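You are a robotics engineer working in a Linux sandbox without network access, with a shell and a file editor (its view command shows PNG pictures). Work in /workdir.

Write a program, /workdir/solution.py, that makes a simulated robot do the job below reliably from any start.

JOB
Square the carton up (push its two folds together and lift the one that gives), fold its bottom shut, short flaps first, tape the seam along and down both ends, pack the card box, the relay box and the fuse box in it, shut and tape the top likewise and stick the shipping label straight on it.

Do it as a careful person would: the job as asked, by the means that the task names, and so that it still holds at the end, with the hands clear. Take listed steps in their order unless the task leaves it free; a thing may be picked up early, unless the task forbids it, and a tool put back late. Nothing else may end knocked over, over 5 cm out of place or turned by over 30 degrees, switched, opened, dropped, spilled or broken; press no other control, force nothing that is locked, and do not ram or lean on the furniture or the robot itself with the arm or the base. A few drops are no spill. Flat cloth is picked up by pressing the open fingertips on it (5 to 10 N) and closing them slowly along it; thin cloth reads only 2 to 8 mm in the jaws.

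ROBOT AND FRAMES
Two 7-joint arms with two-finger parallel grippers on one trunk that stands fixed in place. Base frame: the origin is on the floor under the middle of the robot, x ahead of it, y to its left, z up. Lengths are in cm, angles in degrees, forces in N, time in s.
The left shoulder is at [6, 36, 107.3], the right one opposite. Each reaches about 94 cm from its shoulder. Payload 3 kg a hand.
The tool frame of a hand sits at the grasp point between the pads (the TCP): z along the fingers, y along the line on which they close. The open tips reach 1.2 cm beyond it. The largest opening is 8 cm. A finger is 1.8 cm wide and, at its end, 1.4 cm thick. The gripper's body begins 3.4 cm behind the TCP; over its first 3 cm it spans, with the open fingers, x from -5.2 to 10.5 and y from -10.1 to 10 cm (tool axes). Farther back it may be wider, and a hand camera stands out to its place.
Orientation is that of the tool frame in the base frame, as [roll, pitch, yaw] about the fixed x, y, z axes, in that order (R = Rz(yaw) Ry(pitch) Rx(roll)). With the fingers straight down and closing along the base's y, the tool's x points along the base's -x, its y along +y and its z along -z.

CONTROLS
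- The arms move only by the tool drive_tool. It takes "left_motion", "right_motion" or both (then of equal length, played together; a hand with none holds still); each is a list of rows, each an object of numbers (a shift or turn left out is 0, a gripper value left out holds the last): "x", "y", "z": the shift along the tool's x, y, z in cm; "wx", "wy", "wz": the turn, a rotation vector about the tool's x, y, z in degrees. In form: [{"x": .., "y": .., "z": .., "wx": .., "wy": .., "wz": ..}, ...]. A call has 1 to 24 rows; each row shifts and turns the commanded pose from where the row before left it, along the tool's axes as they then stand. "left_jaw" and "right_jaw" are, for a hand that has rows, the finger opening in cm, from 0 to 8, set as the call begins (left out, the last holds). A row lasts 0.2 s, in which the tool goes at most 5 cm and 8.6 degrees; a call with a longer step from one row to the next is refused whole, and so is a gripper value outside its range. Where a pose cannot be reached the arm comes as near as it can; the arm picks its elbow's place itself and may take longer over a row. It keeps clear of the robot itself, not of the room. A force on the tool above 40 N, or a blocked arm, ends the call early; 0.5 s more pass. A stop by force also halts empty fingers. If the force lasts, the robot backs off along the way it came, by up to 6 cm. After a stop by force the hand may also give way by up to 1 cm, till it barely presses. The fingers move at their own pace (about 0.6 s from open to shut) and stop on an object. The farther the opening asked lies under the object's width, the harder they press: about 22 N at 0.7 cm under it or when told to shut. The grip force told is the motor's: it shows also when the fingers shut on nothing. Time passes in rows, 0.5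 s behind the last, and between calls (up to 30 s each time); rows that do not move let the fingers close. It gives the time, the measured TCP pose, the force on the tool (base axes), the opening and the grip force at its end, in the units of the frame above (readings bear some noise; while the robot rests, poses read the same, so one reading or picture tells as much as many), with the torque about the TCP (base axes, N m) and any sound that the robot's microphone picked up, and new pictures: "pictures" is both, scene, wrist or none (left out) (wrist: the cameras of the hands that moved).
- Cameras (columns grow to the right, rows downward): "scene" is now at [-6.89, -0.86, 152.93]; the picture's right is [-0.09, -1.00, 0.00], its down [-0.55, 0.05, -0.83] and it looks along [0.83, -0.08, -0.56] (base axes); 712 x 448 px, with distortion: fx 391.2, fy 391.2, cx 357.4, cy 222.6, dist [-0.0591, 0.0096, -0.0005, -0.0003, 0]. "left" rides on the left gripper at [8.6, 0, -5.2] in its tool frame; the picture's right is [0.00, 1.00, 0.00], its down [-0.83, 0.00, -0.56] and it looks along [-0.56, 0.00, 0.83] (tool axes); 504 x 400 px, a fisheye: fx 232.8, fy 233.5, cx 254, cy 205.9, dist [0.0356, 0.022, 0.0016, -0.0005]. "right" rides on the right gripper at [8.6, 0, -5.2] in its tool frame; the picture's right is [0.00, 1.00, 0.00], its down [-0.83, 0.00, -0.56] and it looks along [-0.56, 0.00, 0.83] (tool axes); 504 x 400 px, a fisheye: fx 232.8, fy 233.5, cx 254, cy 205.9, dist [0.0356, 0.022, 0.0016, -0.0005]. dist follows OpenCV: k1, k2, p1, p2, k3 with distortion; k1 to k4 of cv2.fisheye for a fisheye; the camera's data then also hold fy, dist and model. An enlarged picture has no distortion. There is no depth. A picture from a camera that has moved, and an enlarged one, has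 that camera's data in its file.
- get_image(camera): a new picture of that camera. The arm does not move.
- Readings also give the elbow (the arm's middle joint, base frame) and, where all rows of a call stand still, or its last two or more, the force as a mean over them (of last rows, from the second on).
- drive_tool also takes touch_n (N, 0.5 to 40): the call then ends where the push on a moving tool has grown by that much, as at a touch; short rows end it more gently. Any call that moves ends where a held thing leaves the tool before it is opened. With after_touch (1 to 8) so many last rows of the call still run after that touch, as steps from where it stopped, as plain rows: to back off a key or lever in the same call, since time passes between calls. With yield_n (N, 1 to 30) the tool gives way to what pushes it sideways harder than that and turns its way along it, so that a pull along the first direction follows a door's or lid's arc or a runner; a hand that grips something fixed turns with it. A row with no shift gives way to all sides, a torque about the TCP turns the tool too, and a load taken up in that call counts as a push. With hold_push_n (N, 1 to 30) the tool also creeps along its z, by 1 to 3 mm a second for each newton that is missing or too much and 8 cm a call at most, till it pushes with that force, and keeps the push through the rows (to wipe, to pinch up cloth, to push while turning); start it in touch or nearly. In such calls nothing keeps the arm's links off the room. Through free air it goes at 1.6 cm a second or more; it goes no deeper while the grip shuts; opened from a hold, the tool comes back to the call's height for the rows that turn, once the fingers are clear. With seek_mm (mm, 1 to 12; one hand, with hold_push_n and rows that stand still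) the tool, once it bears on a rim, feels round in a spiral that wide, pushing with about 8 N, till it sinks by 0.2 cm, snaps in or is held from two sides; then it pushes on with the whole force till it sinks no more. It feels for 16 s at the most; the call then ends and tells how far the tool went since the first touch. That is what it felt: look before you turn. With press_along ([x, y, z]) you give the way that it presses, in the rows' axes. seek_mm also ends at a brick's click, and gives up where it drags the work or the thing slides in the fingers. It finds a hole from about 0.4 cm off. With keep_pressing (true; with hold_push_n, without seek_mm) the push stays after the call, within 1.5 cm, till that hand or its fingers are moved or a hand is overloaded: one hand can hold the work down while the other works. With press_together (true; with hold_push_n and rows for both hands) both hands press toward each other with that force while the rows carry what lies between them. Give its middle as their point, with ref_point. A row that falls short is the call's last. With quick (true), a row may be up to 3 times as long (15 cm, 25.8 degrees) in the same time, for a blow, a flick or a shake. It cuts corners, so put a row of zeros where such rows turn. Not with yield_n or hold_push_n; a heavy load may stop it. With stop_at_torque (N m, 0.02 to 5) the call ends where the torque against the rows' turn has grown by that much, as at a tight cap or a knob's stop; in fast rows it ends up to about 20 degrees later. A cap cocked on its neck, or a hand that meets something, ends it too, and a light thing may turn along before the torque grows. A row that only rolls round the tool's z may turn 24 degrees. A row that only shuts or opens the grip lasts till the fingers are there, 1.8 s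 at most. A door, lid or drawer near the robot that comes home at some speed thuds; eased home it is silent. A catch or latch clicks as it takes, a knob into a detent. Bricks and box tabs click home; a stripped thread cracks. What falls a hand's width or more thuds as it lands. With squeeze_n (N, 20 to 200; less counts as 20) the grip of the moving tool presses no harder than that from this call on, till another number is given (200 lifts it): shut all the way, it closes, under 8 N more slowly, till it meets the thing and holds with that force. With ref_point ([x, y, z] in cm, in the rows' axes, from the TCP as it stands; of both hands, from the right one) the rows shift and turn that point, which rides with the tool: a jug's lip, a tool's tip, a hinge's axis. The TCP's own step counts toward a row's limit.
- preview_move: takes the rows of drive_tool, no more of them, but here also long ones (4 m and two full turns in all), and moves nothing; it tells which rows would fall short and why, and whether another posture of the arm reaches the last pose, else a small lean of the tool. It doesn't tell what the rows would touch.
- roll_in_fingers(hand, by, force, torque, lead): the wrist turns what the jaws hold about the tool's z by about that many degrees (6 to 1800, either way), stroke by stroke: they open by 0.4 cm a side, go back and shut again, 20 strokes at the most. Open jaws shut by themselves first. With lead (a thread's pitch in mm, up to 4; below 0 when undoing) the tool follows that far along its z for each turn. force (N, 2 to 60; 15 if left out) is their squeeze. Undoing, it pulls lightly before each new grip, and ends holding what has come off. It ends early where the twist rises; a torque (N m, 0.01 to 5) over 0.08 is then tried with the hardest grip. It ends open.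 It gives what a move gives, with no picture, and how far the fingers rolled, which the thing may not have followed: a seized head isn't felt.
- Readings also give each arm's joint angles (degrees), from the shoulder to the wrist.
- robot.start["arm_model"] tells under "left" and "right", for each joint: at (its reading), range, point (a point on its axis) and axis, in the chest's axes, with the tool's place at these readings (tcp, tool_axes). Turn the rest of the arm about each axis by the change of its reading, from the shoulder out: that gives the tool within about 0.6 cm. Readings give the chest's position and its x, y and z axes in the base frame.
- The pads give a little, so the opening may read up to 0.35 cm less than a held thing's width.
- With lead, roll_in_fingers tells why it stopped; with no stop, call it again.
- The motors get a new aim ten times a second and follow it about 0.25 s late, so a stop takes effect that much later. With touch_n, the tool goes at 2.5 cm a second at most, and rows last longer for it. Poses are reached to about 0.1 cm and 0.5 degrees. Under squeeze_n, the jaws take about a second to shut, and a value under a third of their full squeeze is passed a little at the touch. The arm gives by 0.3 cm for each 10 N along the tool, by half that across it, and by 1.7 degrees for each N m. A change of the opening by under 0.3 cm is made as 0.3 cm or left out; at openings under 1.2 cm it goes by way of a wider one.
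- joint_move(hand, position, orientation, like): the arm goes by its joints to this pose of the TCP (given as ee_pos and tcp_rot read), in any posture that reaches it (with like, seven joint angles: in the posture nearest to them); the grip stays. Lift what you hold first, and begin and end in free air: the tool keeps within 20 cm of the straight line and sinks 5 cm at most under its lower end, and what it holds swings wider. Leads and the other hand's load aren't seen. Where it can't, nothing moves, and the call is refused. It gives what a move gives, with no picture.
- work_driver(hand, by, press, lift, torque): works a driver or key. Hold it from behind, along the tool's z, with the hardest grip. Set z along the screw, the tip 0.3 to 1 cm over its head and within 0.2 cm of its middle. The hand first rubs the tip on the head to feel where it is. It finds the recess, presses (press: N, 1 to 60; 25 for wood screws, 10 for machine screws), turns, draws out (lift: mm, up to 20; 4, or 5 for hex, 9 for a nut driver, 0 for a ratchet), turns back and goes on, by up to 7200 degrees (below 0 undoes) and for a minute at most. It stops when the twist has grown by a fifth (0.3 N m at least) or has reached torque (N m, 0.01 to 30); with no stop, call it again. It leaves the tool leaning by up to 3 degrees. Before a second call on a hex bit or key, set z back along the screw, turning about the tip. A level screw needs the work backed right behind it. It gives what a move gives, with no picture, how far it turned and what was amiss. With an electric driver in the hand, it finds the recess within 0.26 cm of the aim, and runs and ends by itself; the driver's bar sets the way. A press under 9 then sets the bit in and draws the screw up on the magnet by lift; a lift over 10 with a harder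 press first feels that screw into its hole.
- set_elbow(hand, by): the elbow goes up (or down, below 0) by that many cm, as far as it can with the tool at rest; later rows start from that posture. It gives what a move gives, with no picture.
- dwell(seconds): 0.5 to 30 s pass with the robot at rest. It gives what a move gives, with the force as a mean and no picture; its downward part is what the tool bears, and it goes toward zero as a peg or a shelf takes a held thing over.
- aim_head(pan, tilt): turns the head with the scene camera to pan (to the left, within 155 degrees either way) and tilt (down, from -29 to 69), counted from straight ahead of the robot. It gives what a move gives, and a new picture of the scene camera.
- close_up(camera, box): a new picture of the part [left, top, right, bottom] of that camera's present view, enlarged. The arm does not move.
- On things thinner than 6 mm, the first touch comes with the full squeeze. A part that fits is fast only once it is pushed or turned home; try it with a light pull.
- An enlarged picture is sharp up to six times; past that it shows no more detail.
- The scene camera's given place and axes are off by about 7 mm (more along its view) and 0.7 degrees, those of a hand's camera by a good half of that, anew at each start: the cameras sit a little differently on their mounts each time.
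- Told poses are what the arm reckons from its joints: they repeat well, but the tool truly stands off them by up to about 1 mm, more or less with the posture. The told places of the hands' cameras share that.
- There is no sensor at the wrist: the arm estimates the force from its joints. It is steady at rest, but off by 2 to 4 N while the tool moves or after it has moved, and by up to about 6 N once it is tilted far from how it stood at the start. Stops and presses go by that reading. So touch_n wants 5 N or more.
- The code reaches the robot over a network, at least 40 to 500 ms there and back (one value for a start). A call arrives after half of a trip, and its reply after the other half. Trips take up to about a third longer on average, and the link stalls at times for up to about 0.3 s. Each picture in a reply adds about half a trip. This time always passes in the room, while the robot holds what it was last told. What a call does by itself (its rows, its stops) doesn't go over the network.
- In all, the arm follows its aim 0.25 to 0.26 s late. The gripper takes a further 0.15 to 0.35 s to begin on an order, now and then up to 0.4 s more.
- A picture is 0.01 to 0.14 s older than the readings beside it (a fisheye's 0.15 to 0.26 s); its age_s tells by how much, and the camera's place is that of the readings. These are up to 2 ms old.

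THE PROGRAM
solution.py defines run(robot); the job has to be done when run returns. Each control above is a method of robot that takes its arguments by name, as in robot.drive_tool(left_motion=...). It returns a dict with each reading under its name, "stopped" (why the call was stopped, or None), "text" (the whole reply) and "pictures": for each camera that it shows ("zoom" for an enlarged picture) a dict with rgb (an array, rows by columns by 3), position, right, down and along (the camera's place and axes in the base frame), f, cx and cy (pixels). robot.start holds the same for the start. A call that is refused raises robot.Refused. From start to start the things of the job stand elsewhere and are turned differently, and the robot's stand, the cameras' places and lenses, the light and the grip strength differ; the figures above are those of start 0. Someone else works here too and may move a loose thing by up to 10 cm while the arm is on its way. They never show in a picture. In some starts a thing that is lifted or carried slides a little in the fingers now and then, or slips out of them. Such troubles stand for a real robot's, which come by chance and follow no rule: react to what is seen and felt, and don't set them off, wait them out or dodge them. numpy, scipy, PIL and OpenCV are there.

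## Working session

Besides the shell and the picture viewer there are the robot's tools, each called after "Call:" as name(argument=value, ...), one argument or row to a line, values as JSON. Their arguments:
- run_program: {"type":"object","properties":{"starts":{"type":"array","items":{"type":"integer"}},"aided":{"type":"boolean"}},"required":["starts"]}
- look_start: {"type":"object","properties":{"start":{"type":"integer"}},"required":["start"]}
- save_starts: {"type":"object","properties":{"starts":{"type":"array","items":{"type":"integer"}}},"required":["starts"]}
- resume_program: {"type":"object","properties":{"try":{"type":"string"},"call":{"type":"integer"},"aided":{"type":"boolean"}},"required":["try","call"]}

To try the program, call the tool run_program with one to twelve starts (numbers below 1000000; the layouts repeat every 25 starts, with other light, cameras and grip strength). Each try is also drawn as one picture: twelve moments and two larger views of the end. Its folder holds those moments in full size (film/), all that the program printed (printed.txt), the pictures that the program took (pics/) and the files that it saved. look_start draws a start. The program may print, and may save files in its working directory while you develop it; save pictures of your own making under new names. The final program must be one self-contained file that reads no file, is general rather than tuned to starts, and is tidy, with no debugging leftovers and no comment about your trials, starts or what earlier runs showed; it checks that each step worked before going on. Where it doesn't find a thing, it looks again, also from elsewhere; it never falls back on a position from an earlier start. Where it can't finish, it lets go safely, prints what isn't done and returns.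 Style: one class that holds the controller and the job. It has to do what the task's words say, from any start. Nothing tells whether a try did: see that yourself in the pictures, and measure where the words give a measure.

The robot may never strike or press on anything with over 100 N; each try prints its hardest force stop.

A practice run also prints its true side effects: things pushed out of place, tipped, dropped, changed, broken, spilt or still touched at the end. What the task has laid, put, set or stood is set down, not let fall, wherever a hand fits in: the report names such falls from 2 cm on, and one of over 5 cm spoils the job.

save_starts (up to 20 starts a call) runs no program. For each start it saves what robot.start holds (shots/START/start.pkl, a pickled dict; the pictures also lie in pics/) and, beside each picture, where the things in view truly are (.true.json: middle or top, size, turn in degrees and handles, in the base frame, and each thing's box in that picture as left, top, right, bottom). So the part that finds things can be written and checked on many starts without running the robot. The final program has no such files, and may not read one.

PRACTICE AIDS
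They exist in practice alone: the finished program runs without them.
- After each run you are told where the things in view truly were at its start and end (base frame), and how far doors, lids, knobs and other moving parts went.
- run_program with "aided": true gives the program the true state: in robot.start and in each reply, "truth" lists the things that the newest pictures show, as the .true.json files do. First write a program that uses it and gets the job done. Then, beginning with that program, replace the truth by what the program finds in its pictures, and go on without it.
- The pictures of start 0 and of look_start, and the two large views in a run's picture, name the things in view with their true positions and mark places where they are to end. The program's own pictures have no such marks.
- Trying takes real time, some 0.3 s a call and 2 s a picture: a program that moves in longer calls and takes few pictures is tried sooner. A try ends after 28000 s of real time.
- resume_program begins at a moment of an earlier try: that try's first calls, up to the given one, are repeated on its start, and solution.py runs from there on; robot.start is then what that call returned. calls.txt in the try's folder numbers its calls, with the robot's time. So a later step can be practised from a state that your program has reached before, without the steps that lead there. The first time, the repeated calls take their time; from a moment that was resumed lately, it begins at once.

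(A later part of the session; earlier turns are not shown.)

```bash
cd /workdir; cat src/i_pack.py src/j_label.py src/z_run.py; cat dev/hook.py dev/build.py
```

```text
    # ------------------------------------------------------------ packing

    def turn_over(self):
        """Takes the carton by its long walls and rolls it upright."""
        def held(hand, inward, x=2.5, z=TABLE + 12, roll=-180):
            return sideways(hand, vec(x, 0, z), roll, HALF_W + BOARD - inward, 8)

        if self.rim == BOTTOM_RIM:
            carton = self.hands_beside(held, 7, 2.5)
            inward = self.hoist(held, carton)
            self.together(lambda hand: [held(hand, inward, z=TABLE + 21)], frame=carton, step=2)
            self.together(lambda hand: [held(hand, inward, -2.5, TABLE + 22, roll) for roll in range(-180, 1, 15)],
                          frame=self.bench, step=2, turn=6)
            self.set_down(lambda hand, depth: held(hand, depth, -2.5, TABLE + 7, 0), inward, self.bench)
            self.things['carton'], self.rim, self.angles = self.bench, TOP_RIM, vec(90, 0, 0, 0, 0)
        self.find('carton')

    def spread_flaps(self):
        """Bends the long top flaps outward, to make room for the hand."""
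        def hooked(hand, y, z, tilt):
            return beside(hand, 0, y, TOP_RIM + z, tilt)

        carton = self.approach('carton', {hand: hooked(hand, 14, 17, 20) for hand in HANDS}, 4)
        for way in (((6.5, 11.7, 15), (6.5, 6.2, 15), (10, 6.2, 10), (13, 4.7, 10), (14.5, 1.7, 10), (14.5, 0, 10)),
                    ((14.5, 5, 10), (16, 14, 10))):
            self.together(lambda hand: [hooked(hand, *station) for station in way], frame=carton, step=2)
        self.expect(-45, 0, -45, 0)

    def packing_grasp(self, name, pose):
        """The grasp and the opening with which the right hand can take a box at this pose to the carton, or None."""
        for flip in (0, 180):
            grasp = vec(0, 0, TABLE + self.size(name)[2] - 0.7), rz(flip) @ DOWN @ ry(16)
            opening = self.free_opening(RIGHT, name, pose, grasp, 0.5)
            if opening:
                return grasp, opening
        return None

    def pack(self, name, x, roll, floor):
        """Sets a box crosswise on the floor height. The hand fills the carton's length, so it rolls to reach x."""
        def inside(up):
            z = floor + (height - 0.7) * cos(roll) + width / 2 * sin(roll) + up
            return vec(x, 0, z), ry(roll) @ rz(90) @ DOWN @ ry(16)

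        for _ in range(4):
            self.shift([name], self.packing_grasp)
            self.park(LEFT)
            grasp, opening = self.packing_grasp(name, self.things[name])
            if self.take(RIGHT, name, grasp, opening):
                break
        else:
            raise RuntimeError(f'the {name} does not come into the hand')
        carton, (_, width, height) = self.things['carton'], self.size(name)
        self.move({RIGHT: [raised(self.aim[RIGHT], 24), within(carton, inside(24))]}, step=2.5, turn=6)
        if self.move({RIGHT: [inside(1.5)]}, carton, step=1.5, touch=8):
            self.move({RIGHT: [inside(0.2)]}, carton, step=0.5, touch=8)
        if self.aim[RIGHT][0][2] > inside(2.5)[0][2]:
            self.move({RIGHT: [inside(24)]}, carton, step=2)
            self.carry(RIGHT, name, grasp, self.things[name], (24,))
            self.find('carton')
            raise RuntimeError(f'the {name} catches on something')
        self.release(RIGHT, 1.1)
        del self.things[name]
        self.move({RIGHT: [inside(5)]}, carton, step=1.5)

    def pack_boxes(self):
        """Packs the card box and pushes it to the near end, then stacks the other two in the middle."""
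        def pushing(x, z):
            return vec(x, 0, TABLE + z), ry(4) @ rz(90) @ DOWN @ ry(16)

        if 'card box' in self.things:
            self.pack('card box', -2.8, 20, TABLE + 0.7)
            self.move({RIGHT: [pushing(0.9, 9), pushing(0.9, 3.5)]}, self.things['carton'], step=1.5, jaws=0)
            self.grip(RIGHT, 8)
            self.move({RIGHT: [pushing(-1.1, 3.5), pushing(-0.6, 3.5)]}, self.things['carton'], step=0.7)
            self.lift(RIGHT, 24)
        floor = TABLE + 0.4
        for name, x in (('relay box', -0.8), ('fuse box', -1.1)):
            if name in self.things:
                self.pack(name, x, 8, floor)
                self.lift(RIGHT, 20)
            floor += self.size(name)[2]
        self.expect(-45, 0, -45, 0)

    # ------------------------------------------------------------ closing

    def fold_top_short_flaps(self):
        """Folds both short flaps in by opening the jaws, and on down as far as the boxes allow."""
        def fork(hand, up):
            return beside(hand, -SIDE[hand] * (HALF_L + 2.3), 0, TOP_RIM + up, 18)

        carton = self.approach('carton', {hand: fork(hand, 14) for hand in (RIGHT, LEFT)}, 0)
        self.together(lambda hand: [fork(hand, 6.2)], frame=carton, step=1.5)
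        for jaws in (2, 3.5, 5, 6.5, 8):
            self.together(lambda hand: [fork(hand, 6.2)], frame=carton, jaws=jaws)
        self.together(lambda hand: [fork(hand, -2.1)], frame=carton, step=1)
        self.together(lambda hand: [fork(hand, 14)], frame=carton, step=1.5)
        self.expect(-45, 65, -45, 65)

    def fold_top_long_flaps(self):
        """The right hand holds the short flaps flat till the left long flap lies on them, then folds the other."""
        def pushing(hand, angles):
            tilt, x = (np.interp(angles[0], (30, 90), (60, 50)), -5) if hand == LEFT else (50, 2)
            return [on_flap(hand, TOP_RIM, angle, tilt, x, np.interp(angle, (-20, 60), (7, 5))) for angle in angles]

        def at(hand, *stations):
            return [beside(hand, -5 if hand == LEFT else 0, y, TOP_RIM + z, tilt) for y, z, tilt in stations]

        carton = self.approach('carton', {RIGHT: at(RIGHT, (1.5, 14, 15))[0], LEFT: at(LEFT, (24, 14, 40))[0]}, 8)
        self.move({RIGHT: at(RIGHT, (1.5, -1, 15))}, carton, step=1)
        self.move({LEFT: at(LEFT, (18, 3.7, 60))}, carton, step=2, jaws=6)
        self.move({LEFT: pushing(LEFT, range(-55, 36, 15))}, carton, step=1)
        self.move({LEFT: pushing(LEFT, range(60, 76, 15))}, carton, step=1)
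        self.move({RIGHT: at(RIGHT, (2.5, 5.7, 15), (6, 13.7, 20), (22, 13.7, 35), (18, 3.7, 50))}, carton, step=2)
        self.move({LEFT: pushing(LEFT, [96])}, carton, step=1)
        self.move({RIGHT: pushing(RIGHT, range(-54, 97, 15))}, carton, step=1)
        self.together(lambda hand: pushing(hand, range(81, 5, -15)), frame=carton, step=1.5)
        self.expect(45, 90, 45, 90)


    # ------------------------------------------------------------ labelling

    def take_label(self, heading):
        """Pinches the corner that juts out of the feeder."""
        def pinch(z, pitch=32, back=0.0):
            return pinching(heading, TABLE + FEEDER[2] + 0.5 + z, pitch, back)

        label = self.approach('label', {LEFT: pinch(8, back=5)}, 2.5)
        self.move({LEFT: [pinch(0, back=4)]}, label, step=2)
        if not self.move({LEFT: [pinch(0)]}, label, step=1, touch=10):
            raise RuntimeError('something is in the way of the label')
        self.grip(LEFT, 0)
        self.move({LEFT: [pinch(3, 28, 0.3), pinch(12, 24, 2)]}, label, step=1)

    def label_error(self, spot, slope):
        """How far the label is off the spot (x, y, yaw), when it slopes down to the carton's top by so much."""
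        def shapes(trial):
            axes = rz(trial[2]) @ ry(trial[3]) @ rx(trial[4])
            middle = vec(*trial[:2], TOP_RIM + 0.2 + 7.5 * sin(slope))
            return [(placed(sheet_parts(LABEL, vec(0, 0, 0), 0), middle, axes), 'white')]

        guess, hand = (*spot, slope, slope), hand_parts(self.pose(LEFT), 0)
        view = self.zoom(skeleton(grown(shapes(guess)[0][0], 3)))
        pose, share = refine([view], self.mounts, shapes, guess, (3, 3, 15, 4, 4), (2.5, 1, 0.4), grown(hand, 0.4))
        if share < 0.5:
            raise RuntimeError('the label is not on the carton')
        return vec(*((pose[:3] - spot) @ rz(spot[2]))[:2], pose[2] - spot[2])

    def lay_label(self):
        """Lays the label straight on the left flap, tacks it with the right hand and lets go."""
        def pinch(z, back=0.0):
            return pinching(heading, TOP_RIM + 0.2 + z, 24, back)

        label, heading = self.things['label'], max(-60, -72 - self.things['label'][2])
        frame = spot = moved(self.things['carton'], 0, 4.2)
        if self.opening(LEFT) > 0.5 or self.settle('label', [self.zoom(skeleton(feeder_parts(label)))], label):
            self.take_label(heading)
            self.move({LEFT: [pinch(10)]}, frame, step=2.5)
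        else:
            self.reach(LEFT, within(frame, pinch(10)))
        for tries_left in (3, 2, 1, 0):
            self.move({LEFT: [pinch(6), pinch(2.5)]}, frame, step=1)
            error = self.label_error(spot, 10)
            if (abs(error) < (0.8, 0.3, 1.2)).all() or not tries_left:
                break
            self.lift(LEFT, 3.5, step=1)
            frame = moved(frame, *-error)
        self.reach(RIGHT, within(spot, dab(4.2, -2.5, 5, 25)), 0)
        self.press({RIGHT: -UP}, lambda _, depth: dab(4.2, -2.5, 0.8 - depth, 25), spot, 8, 2)
        self.move({LEFT: [pinch(2.8)] * 3}, frame, jaws=1.3)
        self.move({LEFT: [pinch(2.8, 4)]}, frame, step=0.6)

    def press_label(self):
        """Presses the label down all over, and checks that it lies straight."""
        spot = moved(self.things['carton'], 0, 4.2)
        self.park(LEFT)
        self.reach(RIGHT, within(spot, dab(1.6, -2.7, 3)), 5)
        for x, y in itertools.product((1.6, -1.6), (-2.7, 0, 2.7)):
            self.move({RIGHT: [raised(self.aim[RIGHT], 1.2), within(spot, dab(x, y, 1))]}, step=2)
            self.move({RIGHT: [dab(x, y, -1)]}, spot, step=0.25, touch=12)
        self.find('carton')
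        if (abs(self.label_error(moved(self.things['carton'], 0, 4.2), 0)) > (3, 1, 5)).any():
            raise RuntimeError('the label is not straight')

    # ------------------------------------------------------------ the whole job

    def steps(self):
        return [('find the things', self.survey), ('square the carton up', self.square_up),
                ('stand it upside down', self.stand_up), ('fold the short bottom flaps', self.fold_short_flaps),
                ('turn the carton lengthwise', self.spin), ('fold the long bottom flaps', self.fold_long_flaps),
                ('tape the bottom', self.tape), ('turn the carton upright', self.turn_over),
                ('open its top', self.spread_flaps), ('pack the boxes', self.pack_boxes),
                ('fold the short top flaps', self.fold_top_short_flaps),
                ('fold the long top flaps', self.fold_top_long_flaps), ('tape the top', self.tape),
                ('lay the label on', self.lay_label), ('press it down', self.press_label),
                ('put the gun in its place', self.slide_gun_home)]

    def retrieve(self):
        """Looks for what has left the hands in some unknown way."""
        if self.load == 'gun':
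            self.retrieve_gun()
        else:
            self.find(self.load)
        self.load = None

    def attempt(self, action):
        """Returns whether the action went well. If it did not, the hands are taken clear."""
        try:
            action()
            return True
        except (RuntimeError, self.robot.Refused) as trouble:
            print(f'Trouble: {trouble}')
        try:
            self.let_go()
        except (RuntimeError, self.robot.Refused) as trouble:
            print(f'The hands are not clear: {trouble}')
        return False

    def perform(self, step):
        """Does a step, and begins it again if it goes wrong. Returns whether it is done."""
        for _ in range(4):
            if self.attempt(step):
                return True
            if self.load and not self.attempt(self.retrieve):
                self.attempt(self.retrieve)
        return False

    def work(self):
        steps = self.steps()
        while steps and self.perform(steps[0][1]):
            del steps[0]
        print('Not done: ' + ', '.join(what for what, _ in steps) if steps else 'The job is done.')


def run(robot):
    Packer(robot).work()


# ================= dev hook
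AT = {}
import copy, pickle, base64, zlib, time, traceback, sys
np.set_printoptions(precision=2, suppress=True, linewidth=200)
_refine, _search = refine, search
say = print; OUT = None
def print(*a, **k):
    global OUT
    OUT = OUT or open('dev.txt', 'w'); say(*a, file=OUT, flush=True)
    if EXP is not None or LOUD or str(a[0]).startswith(('FAILED', 'Not done', 'Trouble', 'The ', 'SLID')): say(*a)
LOUD = False; WATCH = True
def refine(views, *a, **k):
    r = _refine(views, *a, **k); f = sys._getframe(1)
    print('   fit', f.f_locals.get('name', f.f_code.co_name), '+'.join(v['camera'][0] for v in views), r[0][-4:] if len(r[0]) > 8 else r[0].round(1), '%.2f' % r[1], DEV.err(f.f_locals.get('name'), r[0]))
    mounts = a[0](r[0]) if callable(a[0]) else a[0]; hidden = a[5] if len(a) > 5 else ()
    for j, v in enumerate(views):
        im = np.ascontiguousarray(v['rgb'][..., ::-1])
        for parts, colour in a[1](r[0]):
            eye, axes = eye_of(v, mounts); number, place, axis = edge_points(parts, 0.5); pts = points_of(parts, number, place)
            nrm = unit(np.cross(parts[number, :, axis], pts - eye)); A, B = (pierced(parts, eye, pts + sd * 0.01 * nrm) for sd in (1, -1))
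            for P, col in ((pts[A != B], (0, 0, 255)), (points_of(parts, *outline(v, mounts, parts, colour, 0.3, hidden)[:2]), (0, 255, 0))):
                for u, w in zip(*pixels(v, mounts, P)): cv2.circle(im, (int(np.clip(u, -9, 9999)), int(np.clip(w, -9, 9999))), 1, col, -1)
        cv2.imwrite('fit%03d_%d.jpg' % (DEV.calls, j), im)
    return r
def search(*a, **k):
    r = _search(*a, **k); print('   search', r[0], '%.2f' % r[1]); return r
class Dev(Packer):
    calls = 0; T = {}
    held = {}
    def moment(self, hand): return vec(*self.reading[hand + '_moment'])
    def let_go(self):
        e = sys.exc_info()[2] or None
        self.call('get_image', camera='scene'); print('   at trouble', self.flaps()); super().let_go()
    def watch(self, r):
        for h in HANDS:
            if not self.holds(h): self.held.pop(h, None); continue
            p, R = self.pose(h)
            for t in r.get('truth') or []:
                if t['name'] in (*BOXES, 'red tape gun') and np.linalg.norm(vec(*t['centre']) - p) < (10 if 'gun' in t['name'] else 5.5):
                    rel = (vec(*t['centre']) - p) @ R; old = self.held.setdefault(h, rel)
                    if np.linalg.norm(rel - old) > 0.45: print('   slid #%d' % self.calls, t['name'], (rel - old).round(1), [f.name + str(f.lineno) for f in traceback.extract_stack()[-6:-3]]); self.held[h] = rel
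    def call(self, control, **a):
        if WATCH and control == 'drive_tool' and (any(self.holds(h) for h in HANDS) or a.get('squeeze_n') == 20) and sys._getframe(2).f_code.co_name != 'press': a['pictures'] = 'scene'
        try: r = super().call(control, **a)
        except self.robot.Refused as e:
            print('REFUSED', control, e); raise
        self.calls += 1; AT[self.calls] = copy.deepcopy({k: self.__dict__[k] for k in self.__dict__ if k not in ('robot', 'reading', 'head', 'heard')})
        if control == 'joint_move': AT[self.calls]['aim'][a['hand']] = self.pose(a['hand'])
        for t in r.get('truth') or []: self.T[t['name']] = t
        if control == 'drive_tool': self.watch(r)
        f = sys._getframe(1); chain = []
        while f:
            if f.f_locals.get('self') is self and f.f_code.co_name not in ('move', 'together', 'work', 'call', '<lambda>', '<genexpr>'): chain.append('%s:%d' % (f.f_code.co_name, f.f_lineno))
            f = f.f_back
        lines = [l[:230] for l in r['text'].split('\n') if any(k in l for k in ('out of reach', 'leant', 'heard', 'would meet', 'stopped in', 'left the'))]
        if control in ('drive_tool', 'joint_move'):
            hs = [h for h in HANDS if h + '_motion' in a or a.get('hand') == h]
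            LOG.write('%d %s %s %s\n' % (self.calls, control[0], '<'.join(chain[:3]), ' | '.join('%s %s F%s M%s w%.2f q%s' % (h[0], self.pose(h)[0].round(1), self.force(h).round(0), r[h + '_moment'], self.opening(h), np.round(r[h + '_joint angles']).astype(int)) for h in hs)) + ''.join('      > %s\n' % l for l in lines)); LOG.flush()
        if r['stopped'] or any('heard' not in l for l in lines): print('  #%d' % self.calls, '<'.join(chain[:2]), r['stopped'] and r['stopped'][:110] or lines)
        return r
    def err(self, name, p):
        t = self.T.get({'gun': 'red tape gun', 'label': 'shipping label'}.get(name, name))
        if not t or len(p) not in (3, 8): return ''
        p = p[:3]
        c, yaw = vec(*t['centre']), t['yaw'] + 90 * (name == 'label')
        if name == 'carton':
            if not self.rim: yaw += 90
            else:
                c = c + 8.67 * min((rz(yaw + 90)[:, 0], rz(yaw - 90)[:, 0]), key=lambda d: np.hypot(*(c + 8.67 * d - p)[:2]))
        return 'err %s' % vec(*(p - c)[:2], wrap(p[2] - yaw, 180)).round(1)
    def show(self, tag='', cam='scene'):
        self.T.clear(); self.call('get_image', camera=cam); t = self.T.get('carton', {})
        print(tag, ' | '.join('%s F%s' % (self.pose(h)[0].round(1), self.force(h).round(0)) for h in HANDS), self.flaps(), t.get('centre'), t.get('yaw'))
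    def flaps(self):
        return ' '.join('%s=%.0f' % (''.join(w[0] for w in n.split()[1:3]), t['now']) for n, t in sorted(self.T.items(), key=lambda i: i[0].split()[-2:]) if 'now' in t)
    def work(self):
        first = 0
        if STATE:
            state = pickle.loads(zlib.decompress(base64.b64decode(STATE))); first = state.pop('stage')
            if 'form' in state:
                f = state.pop('form'); state['rim'], state['angles'] = (None, vec(f[1], 0, 0, 0, 0)) if len(f) == 2 else (f[1], vec(90, *f[2]))
            self.__dict__.update(state); self.things = dict(self.things)
        for i, (what, step) in list(enumerate(self.steps()))[first:LAST] if EXP is None else [(first, ('exp', lambda: EXP(self)))]:
            t0 = time.time()
            def traced(step=step):
                try: step()
                except RuntimeError as e:
                    print('   raised #%d' % self.calls, [(f.name, f.lineno) for f in traceback.extract_tb(e.__traceback__)][-5:]); raise
            try:
                if EXP is not None: step()
                elif not self.perform(traced): raise RuntimeError('given up')
            except Exception as e:
                print('FAILED', what, repr(e)[:200], [(f.name, f.lineno) for f in traceback.extract_tb(e.__traceback__)][-4:]); self.call('get_image', camera='scene'); print(self.flaps()); return
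            print('== %d %s: call %d t %.0f real %.0f' % (i, what, self.calls, self.reading.get('clock', 0), time.time() - t0), self.flaps())
            self.done = i + 1; state = {k: v for k, v in self.__dict__.items() if k not in ('robot', 'reading')}
            state.update(stage=i + 1, head={k: (v[..., :0] if k == 'rgb' else v) for k, v in self.head.items() if k != 'image'})
            pickle.dump(state, open('state%d.pkl' % (i + 1), 'wb'))
def run(robot):
    global DEV, LOG
    LOG = open('log.txt', 'w'); DEV = Dev(robot); DEV.work(); say('end at stage', DEV.__dict__.get('done'))
    pickle.dump((AT, {k: (v[..., :0] if k == 'rgb' else v) for k, v in DEV.head.items() if k != 'image'}), open('at.pkl', 'wb'))
EXP = None
_likeness = likeness
def likeness(rgb, colour):
    r = _likeness(rgb, colour); f = sys._getframe(1)
    if f.f_code.co_name == 'expect': print('   flap', f.f_locals['there'], r.size, '%.2f' % np.nanmean(r))
    return r
def _gun(self):
    self.T.clear(); self.call('get_image', camera='scene'); t = self.T.get('red tape gun')
    p, R = self.pose(RIGHT); G = R @ (ry(-19.7) @ DOWN).T
    if t: print('   gun centre off', (vec(*t['centre']) - p) @ G + HANDLE, 'handle', (vec(*t['handles'][0]) - p) @ G + HANDLE - (-9.35, -1.68, 0))
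Dev.gun = _gun
def lab(self, s):
    self.T.clear(); self.call('get_image', camera='scene'); t = self.T.get('shipping label', {})
    c = self.things['carton']; p = vec(*t.get('centre', (0, 0, 0))); loc = (p - (*c[:2], 0)) @ rz(c[2])
    print(s, loc.round(1), 'yaw', round(wrap(t.get('yaw', 0) + 90 - c[2], 180), 1), 'tilt', t.get('tilt'), t.get('foot_top_z'), self.force(LEFT).round(0), self.force(RIGHT).round(0), self.opening(LEFT), self.heard); self.heard = ''
    if t: self.zoom([p + (8, 8, 3), p - (8, 8, 3), p + (8, -8, 0), p + (-8, 8, 0)])
#!/usr/bin/env python3
# build.py final | dev [LAST] [RUN STAGE] | exp RUN CALL < snippet (defines EXP(self))
import sys,glob,pickle,zlib,base64,os
src=''.join(open(f).read() for f in sorted(glob.glob('/workdir/src/*.py'))); a=sys.argv
enc=lambda st:base64.b64encode(zlib.compress(pickle.dumps(st))).decode()
run=lambda n:sorted(glob.glob(f'/workdir/runs/{n}*'))[0]
if a[1]=='exp':
    d=run(a[2]); n=int(a[3])
    if os.path.exists(d+'/at.pkl'): at,head=pickle.load(open(d+'/at.pkl','rb')); st=dict(at[n],head=head,stage=0)
    else: st=pickle.load(open(d+'/state1.pkl','rb')); st['calls']=n; del st['aim']
    src+=open('/workdir/dev/hook.py').read()+f'LAST=99\nSTATE={enc(st)!r}\n'+sys.stdin.read(); print('resume',os.path.basename(d),'call',n)
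elif a[1]=='dev':
    last=int(a[2]) if len(a)>2 else 99; s=''
    if len(a)>3:
        d=run(a[3]); st=pickle.load(open(f'{d}/state{a[4]}.pkl','rb')); s=enc(st); print('resume',os.path.basename(d),'call',st['calls'])
    src+=open('/workdir/dev/hook.py').read()+f'LAST={last}\nSTATE={s!r}\n'
open('/workdir/solution.py','w').write(src); compile(src,'s','exec'); print(src.count('\n'),'lines')
```

```bash
cd /workdir; cp -r src dev/src_087; python3 dev/build.py dev
```

```text
1701 lines
```

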